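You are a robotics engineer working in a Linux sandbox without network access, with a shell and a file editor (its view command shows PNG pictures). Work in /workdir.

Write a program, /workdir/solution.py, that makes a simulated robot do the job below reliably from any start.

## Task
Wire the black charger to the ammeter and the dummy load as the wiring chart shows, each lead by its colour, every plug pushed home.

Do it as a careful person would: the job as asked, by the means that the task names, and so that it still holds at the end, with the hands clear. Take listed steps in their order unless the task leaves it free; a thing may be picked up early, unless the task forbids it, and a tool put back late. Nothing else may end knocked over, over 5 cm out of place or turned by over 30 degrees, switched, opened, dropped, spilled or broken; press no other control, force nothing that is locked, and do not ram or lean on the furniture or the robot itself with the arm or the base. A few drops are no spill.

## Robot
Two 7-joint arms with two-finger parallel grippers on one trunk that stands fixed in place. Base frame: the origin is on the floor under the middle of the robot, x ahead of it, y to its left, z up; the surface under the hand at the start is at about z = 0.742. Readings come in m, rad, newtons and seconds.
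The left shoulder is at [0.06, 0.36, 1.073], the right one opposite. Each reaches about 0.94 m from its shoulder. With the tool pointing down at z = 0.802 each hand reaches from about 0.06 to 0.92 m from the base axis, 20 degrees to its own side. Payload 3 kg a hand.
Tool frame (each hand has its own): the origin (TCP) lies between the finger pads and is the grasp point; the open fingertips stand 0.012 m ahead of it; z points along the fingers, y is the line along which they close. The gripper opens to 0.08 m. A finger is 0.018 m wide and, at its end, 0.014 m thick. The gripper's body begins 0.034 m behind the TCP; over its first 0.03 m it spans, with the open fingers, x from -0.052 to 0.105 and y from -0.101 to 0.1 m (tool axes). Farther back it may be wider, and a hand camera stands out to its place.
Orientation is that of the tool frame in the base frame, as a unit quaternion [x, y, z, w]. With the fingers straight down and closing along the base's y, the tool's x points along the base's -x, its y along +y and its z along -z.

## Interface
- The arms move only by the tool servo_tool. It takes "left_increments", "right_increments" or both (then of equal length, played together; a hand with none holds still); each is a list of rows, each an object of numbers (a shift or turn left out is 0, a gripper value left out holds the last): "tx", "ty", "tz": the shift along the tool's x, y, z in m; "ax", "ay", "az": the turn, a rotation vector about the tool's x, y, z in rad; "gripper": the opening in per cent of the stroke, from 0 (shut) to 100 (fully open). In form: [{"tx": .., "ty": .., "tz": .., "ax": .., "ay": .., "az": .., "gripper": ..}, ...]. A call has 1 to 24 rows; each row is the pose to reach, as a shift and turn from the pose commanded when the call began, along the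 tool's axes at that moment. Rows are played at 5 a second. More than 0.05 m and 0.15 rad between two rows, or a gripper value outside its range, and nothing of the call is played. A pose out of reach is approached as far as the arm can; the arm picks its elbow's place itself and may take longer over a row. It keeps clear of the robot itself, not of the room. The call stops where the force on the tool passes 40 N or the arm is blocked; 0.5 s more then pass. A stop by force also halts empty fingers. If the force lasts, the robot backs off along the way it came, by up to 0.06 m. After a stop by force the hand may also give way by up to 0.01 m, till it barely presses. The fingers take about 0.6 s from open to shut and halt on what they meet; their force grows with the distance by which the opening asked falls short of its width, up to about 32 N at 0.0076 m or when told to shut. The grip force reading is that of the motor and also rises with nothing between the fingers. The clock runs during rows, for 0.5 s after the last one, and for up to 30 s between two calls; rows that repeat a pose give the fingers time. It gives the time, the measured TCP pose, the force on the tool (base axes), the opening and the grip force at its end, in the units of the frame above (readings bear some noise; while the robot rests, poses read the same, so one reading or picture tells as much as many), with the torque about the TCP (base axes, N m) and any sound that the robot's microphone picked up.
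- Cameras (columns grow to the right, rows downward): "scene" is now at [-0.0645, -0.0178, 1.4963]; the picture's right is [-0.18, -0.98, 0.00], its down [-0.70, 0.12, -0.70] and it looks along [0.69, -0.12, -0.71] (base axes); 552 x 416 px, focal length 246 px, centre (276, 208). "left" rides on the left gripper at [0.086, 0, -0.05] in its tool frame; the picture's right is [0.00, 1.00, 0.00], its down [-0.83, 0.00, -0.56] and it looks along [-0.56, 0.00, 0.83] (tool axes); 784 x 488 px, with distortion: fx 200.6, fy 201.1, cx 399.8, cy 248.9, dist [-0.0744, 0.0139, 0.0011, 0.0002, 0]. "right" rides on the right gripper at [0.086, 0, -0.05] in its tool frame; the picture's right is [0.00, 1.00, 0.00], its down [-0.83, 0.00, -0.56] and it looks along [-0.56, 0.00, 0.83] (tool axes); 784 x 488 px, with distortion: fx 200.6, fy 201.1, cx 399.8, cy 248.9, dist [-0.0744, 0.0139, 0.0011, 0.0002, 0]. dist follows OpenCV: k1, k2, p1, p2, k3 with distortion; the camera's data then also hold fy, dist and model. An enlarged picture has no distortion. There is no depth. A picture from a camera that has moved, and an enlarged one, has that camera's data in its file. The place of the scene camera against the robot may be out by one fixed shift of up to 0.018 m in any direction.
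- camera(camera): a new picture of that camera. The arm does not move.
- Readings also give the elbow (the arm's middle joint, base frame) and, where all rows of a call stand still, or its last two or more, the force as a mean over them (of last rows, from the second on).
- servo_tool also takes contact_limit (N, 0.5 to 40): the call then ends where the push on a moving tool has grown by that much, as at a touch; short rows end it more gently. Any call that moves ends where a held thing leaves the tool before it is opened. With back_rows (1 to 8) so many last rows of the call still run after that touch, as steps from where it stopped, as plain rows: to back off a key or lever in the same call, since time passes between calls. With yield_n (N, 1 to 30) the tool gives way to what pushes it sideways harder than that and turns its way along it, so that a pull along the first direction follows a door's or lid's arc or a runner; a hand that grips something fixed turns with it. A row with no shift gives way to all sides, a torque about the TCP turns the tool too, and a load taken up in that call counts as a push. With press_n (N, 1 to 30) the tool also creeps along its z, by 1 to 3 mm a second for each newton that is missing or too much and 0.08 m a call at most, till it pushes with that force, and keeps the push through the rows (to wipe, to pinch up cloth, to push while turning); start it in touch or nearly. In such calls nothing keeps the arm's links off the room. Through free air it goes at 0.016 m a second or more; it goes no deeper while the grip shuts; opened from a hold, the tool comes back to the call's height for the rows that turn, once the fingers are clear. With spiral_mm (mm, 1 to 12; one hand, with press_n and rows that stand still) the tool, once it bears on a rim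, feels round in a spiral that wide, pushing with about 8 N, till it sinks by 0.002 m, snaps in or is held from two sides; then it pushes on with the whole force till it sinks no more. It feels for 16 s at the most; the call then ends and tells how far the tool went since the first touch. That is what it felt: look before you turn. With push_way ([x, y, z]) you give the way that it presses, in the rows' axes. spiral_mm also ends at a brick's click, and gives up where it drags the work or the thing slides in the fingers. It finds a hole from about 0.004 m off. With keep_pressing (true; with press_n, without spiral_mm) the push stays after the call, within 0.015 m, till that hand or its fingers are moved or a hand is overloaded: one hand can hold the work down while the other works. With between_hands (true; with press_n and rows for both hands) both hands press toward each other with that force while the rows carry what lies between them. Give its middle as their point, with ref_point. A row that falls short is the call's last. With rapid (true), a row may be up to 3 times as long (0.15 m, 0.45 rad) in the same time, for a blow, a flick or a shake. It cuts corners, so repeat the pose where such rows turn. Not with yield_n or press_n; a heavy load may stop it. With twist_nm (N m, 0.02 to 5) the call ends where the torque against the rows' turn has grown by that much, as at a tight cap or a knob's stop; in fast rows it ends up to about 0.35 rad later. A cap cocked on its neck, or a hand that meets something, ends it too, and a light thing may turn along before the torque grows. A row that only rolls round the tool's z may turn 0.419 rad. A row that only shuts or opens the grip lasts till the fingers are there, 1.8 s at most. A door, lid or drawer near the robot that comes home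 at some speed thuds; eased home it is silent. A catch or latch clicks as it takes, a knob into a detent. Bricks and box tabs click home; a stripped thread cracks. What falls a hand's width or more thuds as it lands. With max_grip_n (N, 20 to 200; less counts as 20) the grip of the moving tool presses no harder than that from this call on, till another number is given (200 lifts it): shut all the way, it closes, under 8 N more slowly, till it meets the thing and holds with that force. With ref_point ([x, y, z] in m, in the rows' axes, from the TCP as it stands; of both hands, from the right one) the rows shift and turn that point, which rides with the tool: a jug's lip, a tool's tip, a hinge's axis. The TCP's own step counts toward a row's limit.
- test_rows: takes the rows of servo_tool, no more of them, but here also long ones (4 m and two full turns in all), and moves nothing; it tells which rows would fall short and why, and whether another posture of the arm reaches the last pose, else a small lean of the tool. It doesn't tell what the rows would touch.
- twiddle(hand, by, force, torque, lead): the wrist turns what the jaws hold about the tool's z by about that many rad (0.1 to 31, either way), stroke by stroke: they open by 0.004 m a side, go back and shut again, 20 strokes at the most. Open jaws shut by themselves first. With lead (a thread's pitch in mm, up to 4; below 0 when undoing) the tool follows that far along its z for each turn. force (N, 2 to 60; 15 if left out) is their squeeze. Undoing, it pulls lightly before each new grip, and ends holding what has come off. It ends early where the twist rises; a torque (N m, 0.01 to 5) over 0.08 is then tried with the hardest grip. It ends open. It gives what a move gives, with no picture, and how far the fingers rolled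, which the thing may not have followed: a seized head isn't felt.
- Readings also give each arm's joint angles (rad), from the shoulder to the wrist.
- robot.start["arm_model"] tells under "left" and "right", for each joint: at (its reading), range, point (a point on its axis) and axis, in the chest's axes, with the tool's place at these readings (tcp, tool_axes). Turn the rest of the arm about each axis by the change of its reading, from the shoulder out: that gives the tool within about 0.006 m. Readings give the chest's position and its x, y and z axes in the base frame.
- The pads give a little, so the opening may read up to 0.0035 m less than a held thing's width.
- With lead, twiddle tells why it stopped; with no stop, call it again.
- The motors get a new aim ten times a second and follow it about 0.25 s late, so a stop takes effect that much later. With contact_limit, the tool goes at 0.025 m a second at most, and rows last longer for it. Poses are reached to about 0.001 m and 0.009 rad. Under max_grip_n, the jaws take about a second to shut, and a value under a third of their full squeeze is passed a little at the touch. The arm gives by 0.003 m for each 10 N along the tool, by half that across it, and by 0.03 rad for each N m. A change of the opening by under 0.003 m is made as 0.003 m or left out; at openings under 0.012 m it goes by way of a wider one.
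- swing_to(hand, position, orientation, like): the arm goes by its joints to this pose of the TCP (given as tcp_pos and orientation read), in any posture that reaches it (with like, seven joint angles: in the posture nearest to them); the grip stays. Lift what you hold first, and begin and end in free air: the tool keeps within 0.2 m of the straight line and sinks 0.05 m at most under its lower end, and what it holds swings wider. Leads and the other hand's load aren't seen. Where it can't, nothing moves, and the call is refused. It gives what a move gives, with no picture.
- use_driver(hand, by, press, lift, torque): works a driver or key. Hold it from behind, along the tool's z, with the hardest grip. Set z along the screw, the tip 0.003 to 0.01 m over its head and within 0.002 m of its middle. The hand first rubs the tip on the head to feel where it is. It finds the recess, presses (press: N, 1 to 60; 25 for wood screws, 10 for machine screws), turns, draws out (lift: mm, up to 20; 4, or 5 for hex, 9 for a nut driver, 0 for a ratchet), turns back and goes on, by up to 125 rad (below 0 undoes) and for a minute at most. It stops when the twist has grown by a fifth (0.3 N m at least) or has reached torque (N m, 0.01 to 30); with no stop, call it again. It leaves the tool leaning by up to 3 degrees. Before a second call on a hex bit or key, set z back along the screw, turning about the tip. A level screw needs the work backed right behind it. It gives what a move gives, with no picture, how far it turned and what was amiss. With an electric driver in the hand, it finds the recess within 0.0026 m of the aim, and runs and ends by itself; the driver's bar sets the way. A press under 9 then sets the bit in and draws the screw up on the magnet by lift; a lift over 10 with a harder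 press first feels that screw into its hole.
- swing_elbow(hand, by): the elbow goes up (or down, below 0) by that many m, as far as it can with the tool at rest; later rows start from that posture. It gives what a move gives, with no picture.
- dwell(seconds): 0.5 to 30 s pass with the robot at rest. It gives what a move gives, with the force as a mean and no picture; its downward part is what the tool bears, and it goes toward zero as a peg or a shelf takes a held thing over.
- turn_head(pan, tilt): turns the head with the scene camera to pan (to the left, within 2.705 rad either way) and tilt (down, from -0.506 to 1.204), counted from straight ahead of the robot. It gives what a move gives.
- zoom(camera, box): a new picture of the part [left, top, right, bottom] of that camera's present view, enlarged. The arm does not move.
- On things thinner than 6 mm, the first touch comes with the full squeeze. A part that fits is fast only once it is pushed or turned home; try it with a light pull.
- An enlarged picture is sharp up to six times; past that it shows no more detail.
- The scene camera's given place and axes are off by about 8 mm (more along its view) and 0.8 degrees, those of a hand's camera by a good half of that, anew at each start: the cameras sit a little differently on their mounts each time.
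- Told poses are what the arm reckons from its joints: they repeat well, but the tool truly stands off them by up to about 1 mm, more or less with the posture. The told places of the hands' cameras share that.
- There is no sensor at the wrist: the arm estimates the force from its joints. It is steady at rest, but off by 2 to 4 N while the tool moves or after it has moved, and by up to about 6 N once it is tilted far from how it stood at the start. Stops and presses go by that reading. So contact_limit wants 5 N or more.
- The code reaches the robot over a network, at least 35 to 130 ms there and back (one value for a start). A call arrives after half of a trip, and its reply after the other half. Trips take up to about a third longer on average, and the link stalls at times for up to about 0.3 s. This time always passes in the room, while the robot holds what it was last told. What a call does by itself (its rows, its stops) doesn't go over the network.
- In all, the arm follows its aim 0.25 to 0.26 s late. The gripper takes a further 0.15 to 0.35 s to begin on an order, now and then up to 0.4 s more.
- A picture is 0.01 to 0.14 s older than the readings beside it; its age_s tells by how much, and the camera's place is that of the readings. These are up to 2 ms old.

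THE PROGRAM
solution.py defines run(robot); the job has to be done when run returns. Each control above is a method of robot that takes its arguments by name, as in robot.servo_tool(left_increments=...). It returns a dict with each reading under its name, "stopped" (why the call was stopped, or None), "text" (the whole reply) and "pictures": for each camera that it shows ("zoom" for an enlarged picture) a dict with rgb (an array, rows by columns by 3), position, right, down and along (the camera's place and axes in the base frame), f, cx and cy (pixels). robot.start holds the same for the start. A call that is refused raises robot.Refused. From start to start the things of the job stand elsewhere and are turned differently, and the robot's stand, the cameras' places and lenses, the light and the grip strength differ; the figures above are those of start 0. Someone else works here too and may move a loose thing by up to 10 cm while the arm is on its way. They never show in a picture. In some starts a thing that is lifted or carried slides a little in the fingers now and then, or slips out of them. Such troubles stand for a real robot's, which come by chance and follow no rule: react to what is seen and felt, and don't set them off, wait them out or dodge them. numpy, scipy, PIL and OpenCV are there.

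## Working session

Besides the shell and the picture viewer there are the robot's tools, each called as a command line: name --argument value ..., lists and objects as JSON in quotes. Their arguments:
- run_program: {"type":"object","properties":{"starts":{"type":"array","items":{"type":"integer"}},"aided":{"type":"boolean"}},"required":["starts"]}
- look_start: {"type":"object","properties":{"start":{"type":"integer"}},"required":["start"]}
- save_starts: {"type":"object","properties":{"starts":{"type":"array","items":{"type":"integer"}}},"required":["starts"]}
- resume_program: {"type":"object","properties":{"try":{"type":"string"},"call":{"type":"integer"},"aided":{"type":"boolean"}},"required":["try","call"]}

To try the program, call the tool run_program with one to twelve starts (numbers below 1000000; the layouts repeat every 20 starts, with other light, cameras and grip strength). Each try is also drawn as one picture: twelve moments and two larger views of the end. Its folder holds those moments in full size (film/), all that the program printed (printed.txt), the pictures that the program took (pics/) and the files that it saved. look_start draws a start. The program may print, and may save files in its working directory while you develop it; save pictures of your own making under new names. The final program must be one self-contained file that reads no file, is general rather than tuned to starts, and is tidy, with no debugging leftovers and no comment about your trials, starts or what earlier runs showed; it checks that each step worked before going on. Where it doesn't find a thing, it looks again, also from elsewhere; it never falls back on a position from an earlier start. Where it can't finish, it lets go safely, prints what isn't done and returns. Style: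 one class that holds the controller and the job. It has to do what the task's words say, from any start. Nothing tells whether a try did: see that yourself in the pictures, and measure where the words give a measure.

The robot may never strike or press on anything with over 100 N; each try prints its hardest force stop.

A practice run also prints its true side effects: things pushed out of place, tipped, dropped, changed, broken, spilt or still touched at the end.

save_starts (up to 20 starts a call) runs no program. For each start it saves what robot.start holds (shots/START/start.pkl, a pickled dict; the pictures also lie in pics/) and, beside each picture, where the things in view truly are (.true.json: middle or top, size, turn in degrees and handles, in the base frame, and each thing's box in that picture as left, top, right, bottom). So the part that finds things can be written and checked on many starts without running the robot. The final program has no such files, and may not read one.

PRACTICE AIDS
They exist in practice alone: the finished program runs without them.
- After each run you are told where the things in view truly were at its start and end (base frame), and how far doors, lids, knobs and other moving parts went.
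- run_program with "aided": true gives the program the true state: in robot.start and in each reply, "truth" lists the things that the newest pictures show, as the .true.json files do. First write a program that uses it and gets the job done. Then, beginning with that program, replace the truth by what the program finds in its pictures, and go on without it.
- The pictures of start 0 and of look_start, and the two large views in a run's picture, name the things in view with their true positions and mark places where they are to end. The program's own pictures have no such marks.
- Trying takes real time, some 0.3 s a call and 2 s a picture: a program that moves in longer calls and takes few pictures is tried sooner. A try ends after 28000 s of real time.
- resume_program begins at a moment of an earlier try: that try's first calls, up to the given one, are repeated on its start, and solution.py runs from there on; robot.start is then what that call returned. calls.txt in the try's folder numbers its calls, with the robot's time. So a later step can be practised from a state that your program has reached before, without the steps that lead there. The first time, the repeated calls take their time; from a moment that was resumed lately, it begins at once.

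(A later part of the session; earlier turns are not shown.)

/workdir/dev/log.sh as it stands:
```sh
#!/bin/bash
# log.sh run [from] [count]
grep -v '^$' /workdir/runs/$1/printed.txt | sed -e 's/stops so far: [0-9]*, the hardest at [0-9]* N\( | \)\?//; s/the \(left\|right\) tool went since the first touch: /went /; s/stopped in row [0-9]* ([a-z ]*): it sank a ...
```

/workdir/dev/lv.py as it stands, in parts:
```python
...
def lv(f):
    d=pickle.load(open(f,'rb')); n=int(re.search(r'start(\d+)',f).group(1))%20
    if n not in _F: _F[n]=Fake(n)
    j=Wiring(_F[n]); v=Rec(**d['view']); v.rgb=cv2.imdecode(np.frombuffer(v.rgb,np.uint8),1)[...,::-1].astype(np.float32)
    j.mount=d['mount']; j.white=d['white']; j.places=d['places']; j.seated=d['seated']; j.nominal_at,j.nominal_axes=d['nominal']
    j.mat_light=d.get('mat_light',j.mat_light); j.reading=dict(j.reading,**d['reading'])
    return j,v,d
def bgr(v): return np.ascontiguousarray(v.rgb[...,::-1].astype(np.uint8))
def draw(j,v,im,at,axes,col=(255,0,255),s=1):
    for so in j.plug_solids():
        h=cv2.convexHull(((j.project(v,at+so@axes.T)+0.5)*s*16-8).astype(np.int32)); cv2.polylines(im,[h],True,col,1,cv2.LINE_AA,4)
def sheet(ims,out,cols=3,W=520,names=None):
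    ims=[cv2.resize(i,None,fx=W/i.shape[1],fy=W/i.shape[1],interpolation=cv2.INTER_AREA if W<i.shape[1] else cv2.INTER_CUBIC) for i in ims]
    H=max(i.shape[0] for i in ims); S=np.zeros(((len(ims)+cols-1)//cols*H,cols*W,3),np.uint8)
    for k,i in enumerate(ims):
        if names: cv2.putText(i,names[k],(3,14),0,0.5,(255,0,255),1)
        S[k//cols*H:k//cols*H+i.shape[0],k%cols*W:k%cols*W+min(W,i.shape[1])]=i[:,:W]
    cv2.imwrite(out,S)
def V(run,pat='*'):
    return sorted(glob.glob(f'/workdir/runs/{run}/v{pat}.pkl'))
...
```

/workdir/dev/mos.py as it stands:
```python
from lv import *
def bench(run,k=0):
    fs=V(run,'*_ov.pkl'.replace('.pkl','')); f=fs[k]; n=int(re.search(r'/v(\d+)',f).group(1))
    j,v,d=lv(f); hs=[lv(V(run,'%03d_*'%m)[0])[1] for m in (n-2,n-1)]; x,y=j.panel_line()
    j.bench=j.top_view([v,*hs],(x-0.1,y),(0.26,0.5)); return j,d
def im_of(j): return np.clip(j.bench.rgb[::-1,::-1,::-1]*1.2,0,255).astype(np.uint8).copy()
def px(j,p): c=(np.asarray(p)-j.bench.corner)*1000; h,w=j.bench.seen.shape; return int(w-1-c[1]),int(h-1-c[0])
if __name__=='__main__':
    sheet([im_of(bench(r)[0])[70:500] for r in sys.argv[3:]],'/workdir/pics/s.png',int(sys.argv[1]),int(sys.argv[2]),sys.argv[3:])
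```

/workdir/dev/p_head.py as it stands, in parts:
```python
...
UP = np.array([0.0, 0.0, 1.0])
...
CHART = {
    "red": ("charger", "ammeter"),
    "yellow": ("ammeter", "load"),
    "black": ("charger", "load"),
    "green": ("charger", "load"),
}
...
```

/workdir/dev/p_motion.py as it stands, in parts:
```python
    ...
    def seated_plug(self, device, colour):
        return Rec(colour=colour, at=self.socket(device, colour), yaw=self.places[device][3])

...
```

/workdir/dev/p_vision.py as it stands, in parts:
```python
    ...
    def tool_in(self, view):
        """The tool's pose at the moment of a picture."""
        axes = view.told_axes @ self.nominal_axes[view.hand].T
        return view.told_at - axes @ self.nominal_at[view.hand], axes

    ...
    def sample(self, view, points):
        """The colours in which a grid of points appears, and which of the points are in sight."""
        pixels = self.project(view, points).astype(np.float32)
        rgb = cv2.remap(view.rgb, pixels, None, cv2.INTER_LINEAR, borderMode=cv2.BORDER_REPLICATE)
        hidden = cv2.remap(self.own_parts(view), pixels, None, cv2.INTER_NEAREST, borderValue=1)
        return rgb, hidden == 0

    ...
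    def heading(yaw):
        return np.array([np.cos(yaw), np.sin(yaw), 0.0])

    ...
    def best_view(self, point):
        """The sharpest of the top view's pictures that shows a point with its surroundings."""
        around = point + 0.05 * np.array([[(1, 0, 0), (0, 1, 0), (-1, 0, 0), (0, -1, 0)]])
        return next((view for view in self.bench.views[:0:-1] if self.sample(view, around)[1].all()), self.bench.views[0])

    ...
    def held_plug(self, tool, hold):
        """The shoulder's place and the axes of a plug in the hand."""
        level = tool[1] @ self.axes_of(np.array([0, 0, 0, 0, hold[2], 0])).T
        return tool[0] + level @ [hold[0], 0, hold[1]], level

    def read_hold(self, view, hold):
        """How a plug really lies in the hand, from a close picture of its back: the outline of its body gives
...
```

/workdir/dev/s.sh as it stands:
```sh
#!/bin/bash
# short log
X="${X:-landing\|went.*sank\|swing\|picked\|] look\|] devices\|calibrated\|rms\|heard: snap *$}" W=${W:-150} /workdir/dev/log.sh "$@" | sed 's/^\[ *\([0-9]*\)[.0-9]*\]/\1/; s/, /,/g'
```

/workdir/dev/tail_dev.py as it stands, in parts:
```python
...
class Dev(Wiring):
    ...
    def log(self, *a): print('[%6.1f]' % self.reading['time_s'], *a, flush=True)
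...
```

```bash
cd /workdir/dev; cat > t_out.py <<'E'
from mos import *
res={}
def rim(j,v,p):
    side=j.heading(p.yaw+np.pi/2); t=np.arange(-30,31)*0.0003
    rgb,seen=j.sample(v,p.at+t[None,:,None]*side+t[:,None,None]*UP); g=np.log(rgb.min(-1)+8)
    dy,dx=np.mgrid[-20:21,-20:21]; r=np.hypot(dx,dy)*0.0003; a=np.arctan2(dy,dx); out=[]
    for q in range(4):
        m=(np.cos(a-q*np.pi/2)>0.7); i=m&(r>0.002)&(r<0.0031); o=m&(r>0.0044)&(r<0.006)
        out.append(cv2.matchTemplate(g.astype(np.float32),(i/i.sum()-o/o.sum()).astype(np.float32),cv2.TM_CCORR))
    return np.min(out,0).max()
for run in sys.argv[1:]:
  fs=V(run,'*_ov')
  for k in range(0,len(fs),1 if len(fs)<30 else 3):
    try: j,d=bench(run,k)
    except Exception as e: continue
    for c in CHART:
      for dev in CHART[c]:
        p=j.seated_plug(dev,c); v=j.best_view(p.at)
        T=[t for t in d['truth'] if t['name']==c+' banana plug' and np.linalg.norm(t['centre']-(p.at-0.012*j.heading(p.yaw)))<0.012]
        res.setdefault((c,dev,bool(T)),[]).append((rim(j,v,p),run,k))
for k in sorted(res):
    a=np.array([r[0] for r in res[k]]); print(k,len(a),np.percentile(a,[0,5,10,50,90,95,100]).round(2))
E
python3 t_out.py 016_start13 016_start17 016_start2 016_start5 015_start3 015_start6 015_start0 014_start9
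```

```text
('black', 'charger', False) 80 [-0.07  0.06  0.07  0.21  0.51  0.64  0.72]
('black', 'charger', True) 75 [-0.15 -0.11 -0.07  0.02  0.09  0.1   0.1 ]
('black', 'load', False) 68 [-0.19 -0.14 -0.13 -0.05  0.11  0.13  0.16]
('black', 'load', True) 87 [-0.23 -0.2  -0.19 -0.07 -0.02 -0.01  0.01]
('green', 'charger', False) 129 [-0.01  0.01  0.01  0.05  0.21  0.23  0.25]
('green', 'charger', True) 26 [-0.03 -0.03 -0.02  0.01  0.05  0.06  0.08]
('green', 'load', False) 125 [-0.21 -0.19 -0.17 -0.14 -0.12 -0.11  0.  ]
('green', 'load', True) 30 [-0.15 -0.14 -0.13 -0.05 -0.03 -0.03 -0.01]
('red', 'ammeter', False) 107 [-0.36 -0.31 -0.3  -0.25 -0.2  -0.17 -0.13]
('red', 'ammeter', True) 48 [-0.34 -0.32 -0.32 -0.21 -0.13 -0.11 -0.02]
('red', 'charger', False) 130 [-0.01 -0.01 -0.    0.03  0.36  0.41  0.44]
('red', 'charger', True) 25 [-0.13 -0.12 -0.1  -0.04  0.03  0.03  0.04]
('yellow', 'ammeter', False) 53 [-0.32 -0.27 -0.26 -0.24 -0.19 -0.18 -0.13]
('yellow', 'ammeter', True) 102 [-0.36 -0.31 -0.3  -0.27 -0.21 -0.18 -0.07]
('yellow', 'load', False) 83 [-0.13 -0.1  -0.1  -0.07 -0.05 -0.04 -0.  ]
('yellow', 'load', True) 72 [-0.26 -0.22 -0.21 -0.18 -0.13 -0.12 -0.05]
```

```bash
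cd /workdir/dev; python3 - <<'E'
from lv import *
ims=[];names=[]
for n in (30,31,56,58,76,77,82,87,97,98,104,105,122,140):
    f=V('016_start17','%03d_*'%n)[0]
    j,v,d=lv(f); im=bgr(v); im=np.clip((im/255.)**0.7*255,0,255).astype(np.uint8)
    if 'hold' in f:
        h,s=j.read_hold(v,d['hold']); at,ax=j.held_plug(j.tool_in(v),h); draw(j,v,im,at,ax)
    ims.append(im[20:470,170:610]); names.append(f[-14:-4])
sheet(ims,'/workdir/pics/s.png',5,310,names)
E
export X='went.*sank\|swing\|] look\|] devices\|calibrated\|rms\|heard: snap *|* *$\|  hold \|INSERT True\|MOVE'; W=135 ./s.sh 016_start17 | grep -B2 "Trying"
```

```text
176 hold [ 19. -11. 7.8] > [ 18.6 -10.4 7.6] err [-0.3 2.3 -8.3] w 0.0121
194 INSERT False [-8. -0.1 7.4] 
Trying again: the yellow plug didn't go into the load
--
367 * went [0.0003,0.0001,0.0004]
389 INSERT False [-10.5 -4. -2.2] 11/2@-10.5 17/3@-10.0 5/0@-10.5 0/0@-10.5
Trying again: the plug has slid too far in the fingers
--
511 landing 0.020 clutter 0.14
522 picked err [-0.8 1.1] hold [ 18.6906 -12.1 14.8585] w 0.0121 grip 42.5
Trying again: the plug has slid too far in the fingers
535 * TOUCH row 2
553 landing 0.025 clutter 0.21
Trying again: the fingers didn't close on the yellow plug
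576 landing 0.035 clutter 0.24
Trying again: the fingers didn't close on the yellow plug
--
665 hold [22.6 -9.3 24.2] > [21.7 -9.3 26.5] err [-2.1 1.1 -6.5] w 0.0121
683 INSERT False [-10.9 0.5 8. ] 
Trying again: the yellow plug didn't go into the load
--
749 * went [0,-0.0007,0.0011]
769 INSERT False [ 8.3 -0.7 2.6] 1/-1@8.3
Trying again: the yellow plug didn't go into the load
--
865 landing -0.010 clutter 0.05
873 * stopped in row 1 (right hand): the force on the tool passed its limit at 40 N 
Trying again: the fingers didn't close on the red plug
--
948 hold [ 23. -12.8 30.9] > [ 25.7 -13. 31.2] err [0.1 0.9 0.2] w 0.0121
983 landing 0.030 clutter 0.39
Trying again: the fingers didn't close on the green plug
```

View /workdir/pics/s.png

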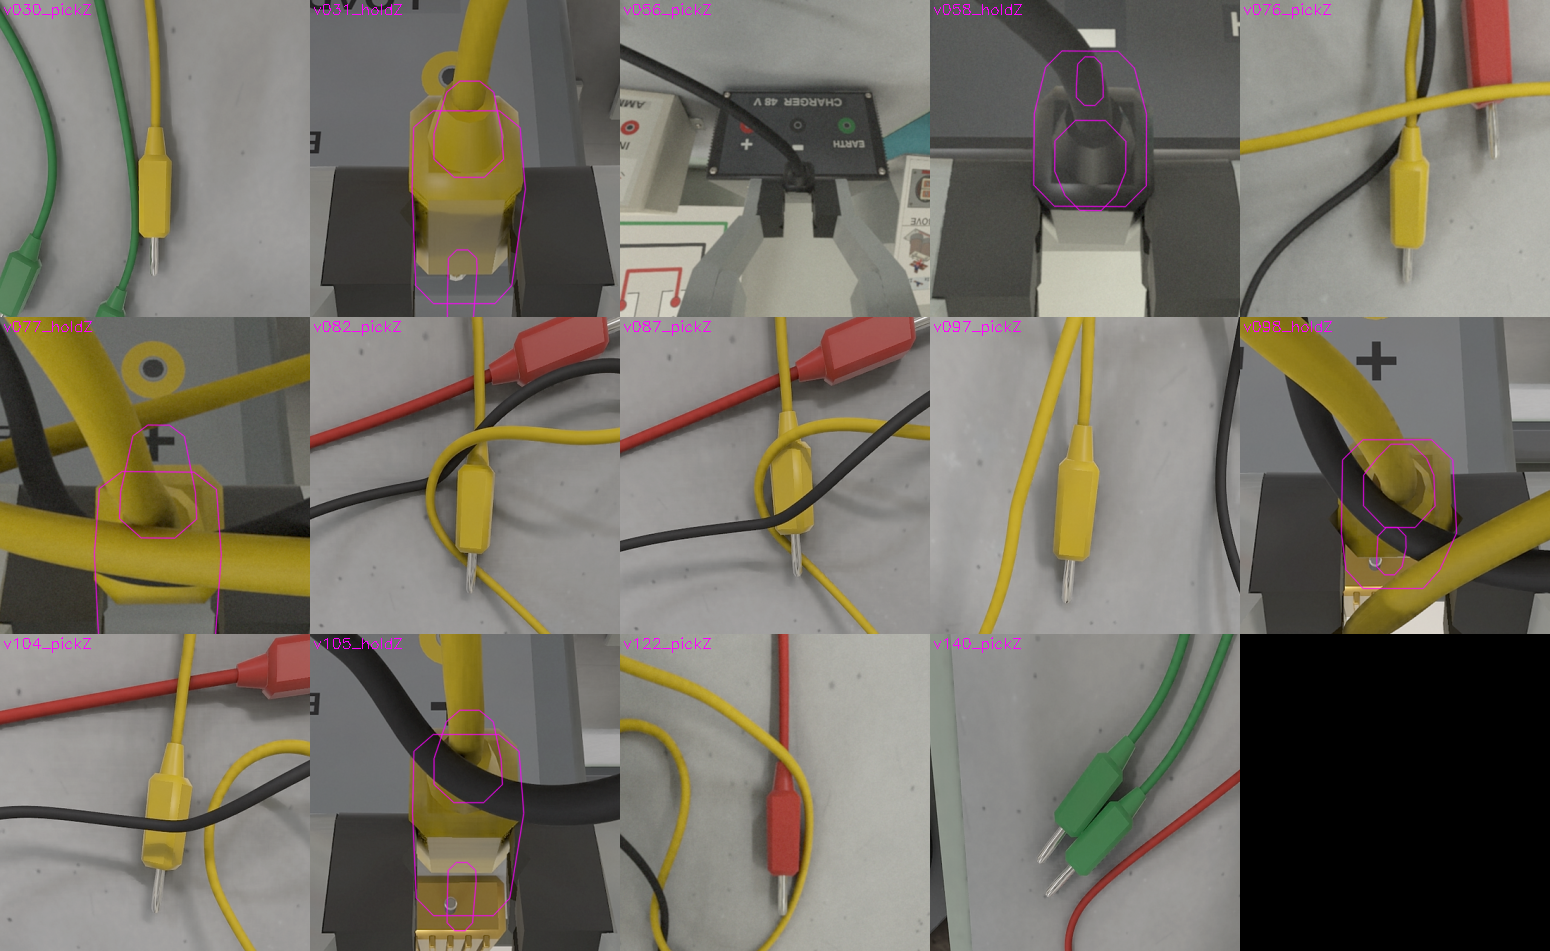

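```bash
cd /workdir; wc -l dev/*.py; cat dev/p_head.py dev/p_motion.py
```

```text
    47 dev/base.py
    21 dev/cam.py
     5 dev/ed.py
    19 dev/lay.py
    36 dev/lv.py
     9 dev/mos.py
    22 dev/moved.py
     9 dev/ov.py
    55 dev/p_head.py
   598 dev/p_job.py
   241 dev/p_motion.py
   488 dev/p_vision.py
     7 dev/plot.py
    11 dev/sheet.py
    12 dev/t1.py
     6 dev/t2.py
    24 dev/t3.py
     8 dev/t4.py
     7 dev/t5.py
    17 dev/t_dev.py
    14 dev/t_find.py
    17 dev/t_hold.py
    22 dev/t_out.py
     8 dev/t_plan.py
    38 dev/t_vis.py
    88 dev/tail_dev.py
    18 dev/tail_exp.py
     4 dev/tail_final.py
  1851 total
"""Wires the charger to the ammeter and the dummy load with four banana leads."""
from contextlib import suppress
from functools import lru_cache
from itertools import product
from types import SimpleNamespace as Rec

import cv2
import numpy as np
from scipy.optimize import least_squares
from scipy.spatial.transform import Rotation

rad = np.radians
UP = np.array([0.0, 0.0, 1.0])

TABLE = 0.742
SOCKET_HEIGHT = 0.042

# The wiring chart: every lead joins the two sockets of its own colour.
CHART = {
    "red": ("charger", "ammeter"),
    "yellow": ("ammeter", "load"),
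    "black": ("charger", "load"),
    "green": ("charger", "load"),
}
# Width, depth and height of each case, and how far left of its middle the sockets sit.
DEVICES = {
    "charger": Rec(size=(0.150, 0.255, 0.089), sockets={"green": 0.044, "black": 0.0, "red": -0.044}),
    "ammeter": Rec(size=(0.106, 0.110, 0.112), sockets={"red": 0.024, "yellow": -0.024}),
    "load": Rec(size=(0.150, 0.130, 0.092), sockets={"yellow": 0.044, "green": 0.0, "black": -0.044}),
}
RING_RADIUS = 0.0075
# How a thin cable shifts the red, green and blue of the bench behind it.
CABLE_TINT = {"red": (0.6, -0.6, -0.5), "yellow": (0.5, 0.3, -0.9), "green": (-0.9, 0.7, -0.3), "black": (-0.4, -0.4, -0.4)}

# A plug is measured from its shoulder, the face that meets the panel.
PIN, BODY, TAIL = 0.016, 0.030, 0.009
PLUG_HALF, CHAMFER = 0.0065, 0.0024
FLAT = PLUG_HALF - CHAMFER

HANDS = ("left", "right")
SIDE = {"left": 1, "right": -1}
SHOULDER = np.array([0.06, 0.36, 1.073])
FINGERS_DOWN = np.diag([-1.0, 1.0, -1.0])
GRIP_BACK = 0.022     # the tool's middle grips this far behind a plug's shoulder
GRIP_LIFT = 0.0045    # the fingertips stay this high, above any cable that lies beside the plug
GRIP_OPEN = 0.027     # opening with which the fingers go round a plug
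LEAD_REACH = 0.40     # a plug is never laid farther than this from its seated twin
OPEN_GROUND = 0.12    # this far from the cases a plug can be gripped however it is turned
GIVE = 0.0003         # metres that the arm gives for a newton


class Setback(Exception):
    """A step didn't work; the job looks afresh and plans again."""


    """A pose is x, y, z of the tool, then its yaw, its tilt (fingers leaning forward, away from the
    hand's camera) and its roll about the forward direction."""

    def __init__(self, robot):
        self.robot = robot
        self.reading = robot.start
        self.troubles = (Setback, robot.Refused)
        self.mount = {hand: np.zeros(6) for hand in HANDS}
        self.white = {hand: np.ones(3, np.float32) for hand in HANDS}
        self.mat_light = dict.fromkeys(HANDS, 150.0)
        self.nominal_at, self.nominal_axes, self.aim = {}, {}, {}
        for hand in HANDS:
            at, axes = self.tool(hand)
            view = self.view_of(hand, robot.start["pictures"][hand])
            self.nominal_at[hand] = axes.T @ (view.told_at - at)
            self.nominal_axes[hand] = axes.T @ view.told_axes
            self.aim[hand] = np.array([*at, np.arctan2(-axes[1, 0], -axes[0, 0]), 0.0, 0.0])
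        self.places = {}
        self.loose, self.stuck = [], []
        self.seated = set()
        self.failures = []
        self.watcher = "left"
        self.mirages = []
        self.bench = None
        self.random = np.random.default_rng(0)

    # ------------------------------------------------------------------ arms

    def tool(self, hand):
        return np.array(self.reading[hand + "_tcp_pos"]), Rotation.from_quat(self.reading[hand + "_orientation"]).as_matrix()

    def opening(self, hand):
        return self.reading[hand + "_gripper_width"]

    def force(self, hand):
        return np.array(self.reading[hand + "_force"])

    @staticmethod
    def axes_of(pose):
        return Rotation.from_euler("ZXY", [pose[3], pose[5], -pose[4]]).as_matrix() @ FINGERS_DOWN

    @staticmethod
    def shifted(pose, shift):
        return pose + np.append(shift, np.zeros(3))

    @staticmethod
    def raised(pose, z):
        return np.array([*pose[:2], z, *pose[3:]])

    @staticmethod
    def between(poses, step, turn):
        """The poses along a path, at most a step and a turn apart."""
        out = []
        for a, b in zip(poses, poses[1:]):
            count = int(max(1, np.ceil(np.linalg.norm((b - a)[:3]) / step), np.ceil(np.abs((b - a)[3:]).sum() / turn)))
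            out += [a + (b - a) * k / count for k in range(1, count + 1)]
        return out

    def rows(self, hand, poses, **extra):
        at, axes = self.tool(hand)
        return [dict(zip(("tx", "ty", "tz", "ax", "ay", "az"),
                         map(float, [*(axes.T @ (pose[:3] - at)), *Rotation.from_matrix(axes.T @ self.axes_of(pose)).as_rotvec()])),
                     **extra) for pose in poses]

    def servo(self, hand, rows, **options):
        self.reading = self.robot.servo_tool(**{hand + "_increments": rows}, **options)
        return self.reading["stopped"]

    def here(self, hand):
        """The measured pose, with its yaw counted on from the last one aimed at."""
        at, axes = self.tool(hand)
        yaw, roll, tilt = Rotation.from_matrix(axes @ FINGERS_DOWN).as_euler("ZXY")
        return np.array([*at, self.aim[hand][3] + self.wrap(yaw - self.aim[hand][3]), -tilt, roll])

    def move(self, hand, *path, step=0.04, opening=None, touch=None):
        """Goes through the poses. With touch (N) it ends at a contact and tells so; any other stop is a setback."""
        poses = self.between([self.here(hand), *path], step, 0.125)
        extra = {} if opening is None else {"gripper": opening / 0.08 * 100}
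        options = {} if touch is None else {"contact_limit": touch}
        while poses:
            batch, poses = poses[:23], poses[23:]
            stopped = self.servo(hand, self.rows(hand, batch + batch[-1:] * (not poses), **extra), **options)
            self.aim[hand] = batch[len(batch) // 2]
            self.aim[hand] = self.here(hand)
            if stopped and touch and "force" in stopped:
                return True
            if stopped:
                raise Setback(f"the {hand} arm {stopped}")
            if np.abs(self.aim[hand] - batch[-1])[:3].max() > 0.02 or np.abs(self.aim[hand] - batch[-1])[3:].max() > 0.1:
                raise Setback(f"the {hand} arm fell short of its aim")
        return False

    def settle(self, hand, pose):
        """Takes out the last millimetre of a move."""
        for _ in range(3):
            error = np.abs(self.here(hand) - pose)
            if error[:3].max() < 0.0006 and error[3:].max() < 0.01:
                break
            self.move(hand, pose)

    def grip(self, hand, opening):
        return self.servo(hand, [{"gripper": opening / 0.08 * 100}] * 2)

    def feel_in(self, hand, way):
        """Feels for a hole along a direction of the base frame, with a light push."""
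        self.servo(hand, [{}] * 5, press_n=11, push_way=(self.tool(hand)[1].T @ way).tolist(), spiral_mm=4)

    def lean(self, hand, push, rest):
        """Shifts the aim so that the arm's own give brings about a push. Unlike a press by force, this
        can't shove a loose case farther than a few millimetres. rest is the force reading in free air."""
        shift = self.tool(hand)[1].T @ (push - rest + self.force(hand)) * GIVE
        self.servo(hand, [dict(zip(("tx", "ty", "tz"), map(float, shift)))] * 2)

    def ease(self, hand, rest):
        for _ in range(4):
            if np.linalg.norm(self.force(hand) - rest) > 4:
                self.lean(hand, np.zeros(3), rest)

    def snapped(self):
        return "snap" in self.reading["text"]

    def picture(self, hand):
        return self.view_of(hand, self.robot.camera(camera=hand)["pictures"][hand])

    def close_up(self, hand, points, margin):
        """An enlarged picture of the surroundings of some points."""
        at, axes = self.tool(hand)
        view = self.view_of(hand, self.robot.start["pictures"][hand])
        view.told_at, view.told_axes = at + axes @ self.nominal_at[hand], axes @ self.nominal_axes[hand]
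        around = np.reshape(points, (-1, 1, 3)) + margin * np.vstack([np.eye(3), -np.eye(3)])
        pixels = self.project(view, around.reshape(-1, 3))
        size = np.array(view.rgb.shape[1::-1])
        half = size / 2 * np.clip((np.ptp(pixels, axis=0) / size).max(), 1 / 6, 0.6)
        middle = np.clip((pixels.min(0) + pixels.max(0)) / 2, half, size - half)
        box = [int(v) for v in (*np.ceil(middle - half), *np.floor(middle + half))]
        return self.view_of(hand, self.robot.zoom(camera=hand, box=box)["pictures"]["zoom"])

    # ------------------------------------------------------------------ reach and clearance

    def stretch(self, hand, pose):
        """Distance from the shoulder to the wrist, and the wrist's bearing from the shoulder."""
        along = self.axes_of(pose)[:, 2]
        arm = pose[:3] - 0.207 * along - SHOULDER * [1, SIDE[hand], 1]
        return np.hypot(arm @ along, np.linalg.norm(np.cross(arm, along)) - 0.088), np.arctan2(arm[1], arm[0])

    def within_reach(self, hand, pose):
        """The pose with its yaw in the range of this hand's last joint, or None if it is out of reach."""
        length, bearing = self.stretch(hand, pose)
        middle = bearing - SIDE[hand] * rad(45)
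        turn = self.wrap(pose[3] - middle)
        if length > 0.695 or abs(turn) > rad(152):
            return None
        return np.array([*pose[:3], middle + turn, *pose[4:]])

    def arm_follows(self, hand, path):
        poses = self.between([self.here(hand), *path], 1.0, 1.2)
        try:
            return "fall short" not in self.robot.test_rows(**{hand + "_increments": self.rows(hand, poses)})["text"]
        except self.robot.Refused:
            return False

    @staticmethod
    @lru_cache(None)
    def hand_points(opening):
        """Points on the fingers, and on the rest of the hand and wrist, in the tool's frame."""
        def block(xs, ys, zs):
            return np.stack(np.meshgrid(xs, ys, zs), -1).reshape(-1, 3)

        span = np.linspace
        fingers = [block(span(-0.009, 0.009, 4), side * (opening / 2 + np.array(ys)), [z]) for side in (-1, 1)
                   for z, ys in ((0.012, (0, 0.007, 0.014)), (0.005, (0, 0.014)), (-0.002, (0, 0.015)), (-0.01, (0, 0.018)),
                                 (-0.018, (0.006, 0.022)), (-0.026, (0.006, 0.026)))]
        palm = block(span(-0.019, 0.019, 5), span(-0.101, 0.101, 35), [-0.034])
        flanks = [block([-x, x], span(-0.101, 0.101, 21), [z]) for x, z in ((0.019, -0.044), (0.019, -0.054), (0.02, -0.064), (0.025, -0.08), (0.032, -0.1))]
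        back = block(span(-0.052, -0.022, 7), span(-0.025, 0.025, 7), [-0.045, -0.06, -0.08])
        camera = [block([x], span(-0.018, 0.018, 5), [z]) for x, z in ((0.1, -0.054), (0.106, -0.064), (0.088, -0.06), (0.075, -0.068))]
        angles = span(0, 2 * np.pi, 20, endpoint=False)
        wrist = [np.stack([r * np.cos(angles), r * np.sin(angles), np.full(20, z)], 1) for r, z in ((0.046, -0.1), (0.05, -0.15), (0.06, -0.2))]
        return np.vstack(fingers), np.vstack([palm, *flanks, back, *camera, *wrist])

    def free_sockets(self, colour=None):
        return [(device, c) for c in CHART for device in CHART[c] if (device, c) not in self.seated and colour in (None, c)]

    def seated_plug(self, device, colour):
        return Rec(colour=colour, at=self.socket(device, colour), yaw=self.places[device][3])

    def clearance(self, pose, opening, ignore=(), seated=None):
        """The hand's least distance from the cases, the plugs and (fingers apart) the bench."""
        axes = self.axes_of(pose)
        fingers, rest = (pose[:3] + part @ axes.T for part in self.hand_points(opening))
        points = np.vstack([fingers, rest])
        least = min([rest[:, 2].min() - TABLE] + [self.case_distance(device, points).min() for device in self.places])
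        points = points[points[:, 2] < TABLE + SOCKET_HEIGHT + 0.03]
        plugs = [self.seated_plug(*key) for key in (self.seated if seated is None else seated)]
        for plug in plugs + [p for p in self.loose if not any(p is other for other in ignore)]:
            if len(points) and np.linalg.norm(plug.at - pose[:3]) < 0.18:
                ahead = self.heading(plug.yaw)
                for middle, half in ((-BODY / 2, (BODY / 2, PLUG_HALF, PLUG_HALF)), (-0.0125, (0.028, 0.003, 0.003))):
                    least = min(least, self.box_distance(points, plug.at + middle * ahead, plug.yaw, np.array(half)).min())
        return least

    def route(self, hand, start, goal, opening, ignore=()):
        """Poses that lead from start to goal: up, across at the lowest free height, and down."""
        for height in (0.075, 0.10, 0.13, 0.17):
            a, b = (self.raised(pose, max(pose[2], TABLE + height)) for pose in (start, goal))
            if all(self.clearance(pose, opening, ignore) > 0.012 for pose in self.between([a, b], 0.02, 0.15)[:-1]):
                break
        return [a, b, goal]

    def travel(self, hand, goal, opening=None, step=0.04):
        """Takes a hand to a pose, with the other hand out of its way."""
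        self.park(HANDS[1 - HANDS.index(hand)])
        width = round(max(self.opening(hand), opening or 0), 3)
        self.move(hand, *self.route(hand, self.here(hand), goal, width), opening=opening, step=step)

    def park(self, hand):
        """Takes a hand to its own side."""
        self.unwind(hand)
        goal, now = np.array([0.36, SIDE[hand] * 0.52, 1.05, 0, 0, 0]), self.here(hand)
        if np.abs(now - goal).max() > 0.02:
            self.move(hand, self.raised(now, max(now[2], TABLE + 0.15)), goal, step=0.048)

    def unwind(self, hand):
        """The arm's joints wind up as it works. If they have, it lifts the hand and swings into an easy posture.
        A wrist that has turned over only lets the hand rise if the fingers lean well forward."""
        for outward in np.arange(6) * 0.04:
            joints = np.abs(self.reading[hand + "_joint angles"])
            if max(joints[2], joints[4]) < 1.0:
                return
            now = self.here(hand)
            high = np.array([min(now[0], 0.44), now[1], 1.05, now[3], rad(50) if joints[4] > 1.5 else now[4], now[5]])
            with suppress(Setback):
                self.move(hand, self.raised(now, max(now[2], TABLE + 0.13)), high, step=0.048)
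            goal = np.array([0.42, high[1] + SIDE[hand] * outward, 1.05, 0, 0, 0])
            turn = float(-SIDE[hand] * self.stretch(hand, goal)[1])
            with suppress(self.robot.Refused):
                if self.here(hand)[2] > 0.97:
                    self.reading = self.robot.swing_to(hand=hand, position=goal[:3].tolist(), orientation=[0, 1, 0, 0],
                                                       like=[turn, -0.1, 0, 2.3, 0, 1.0, turn])
                    self.aim[hand] = goal
                    return
```

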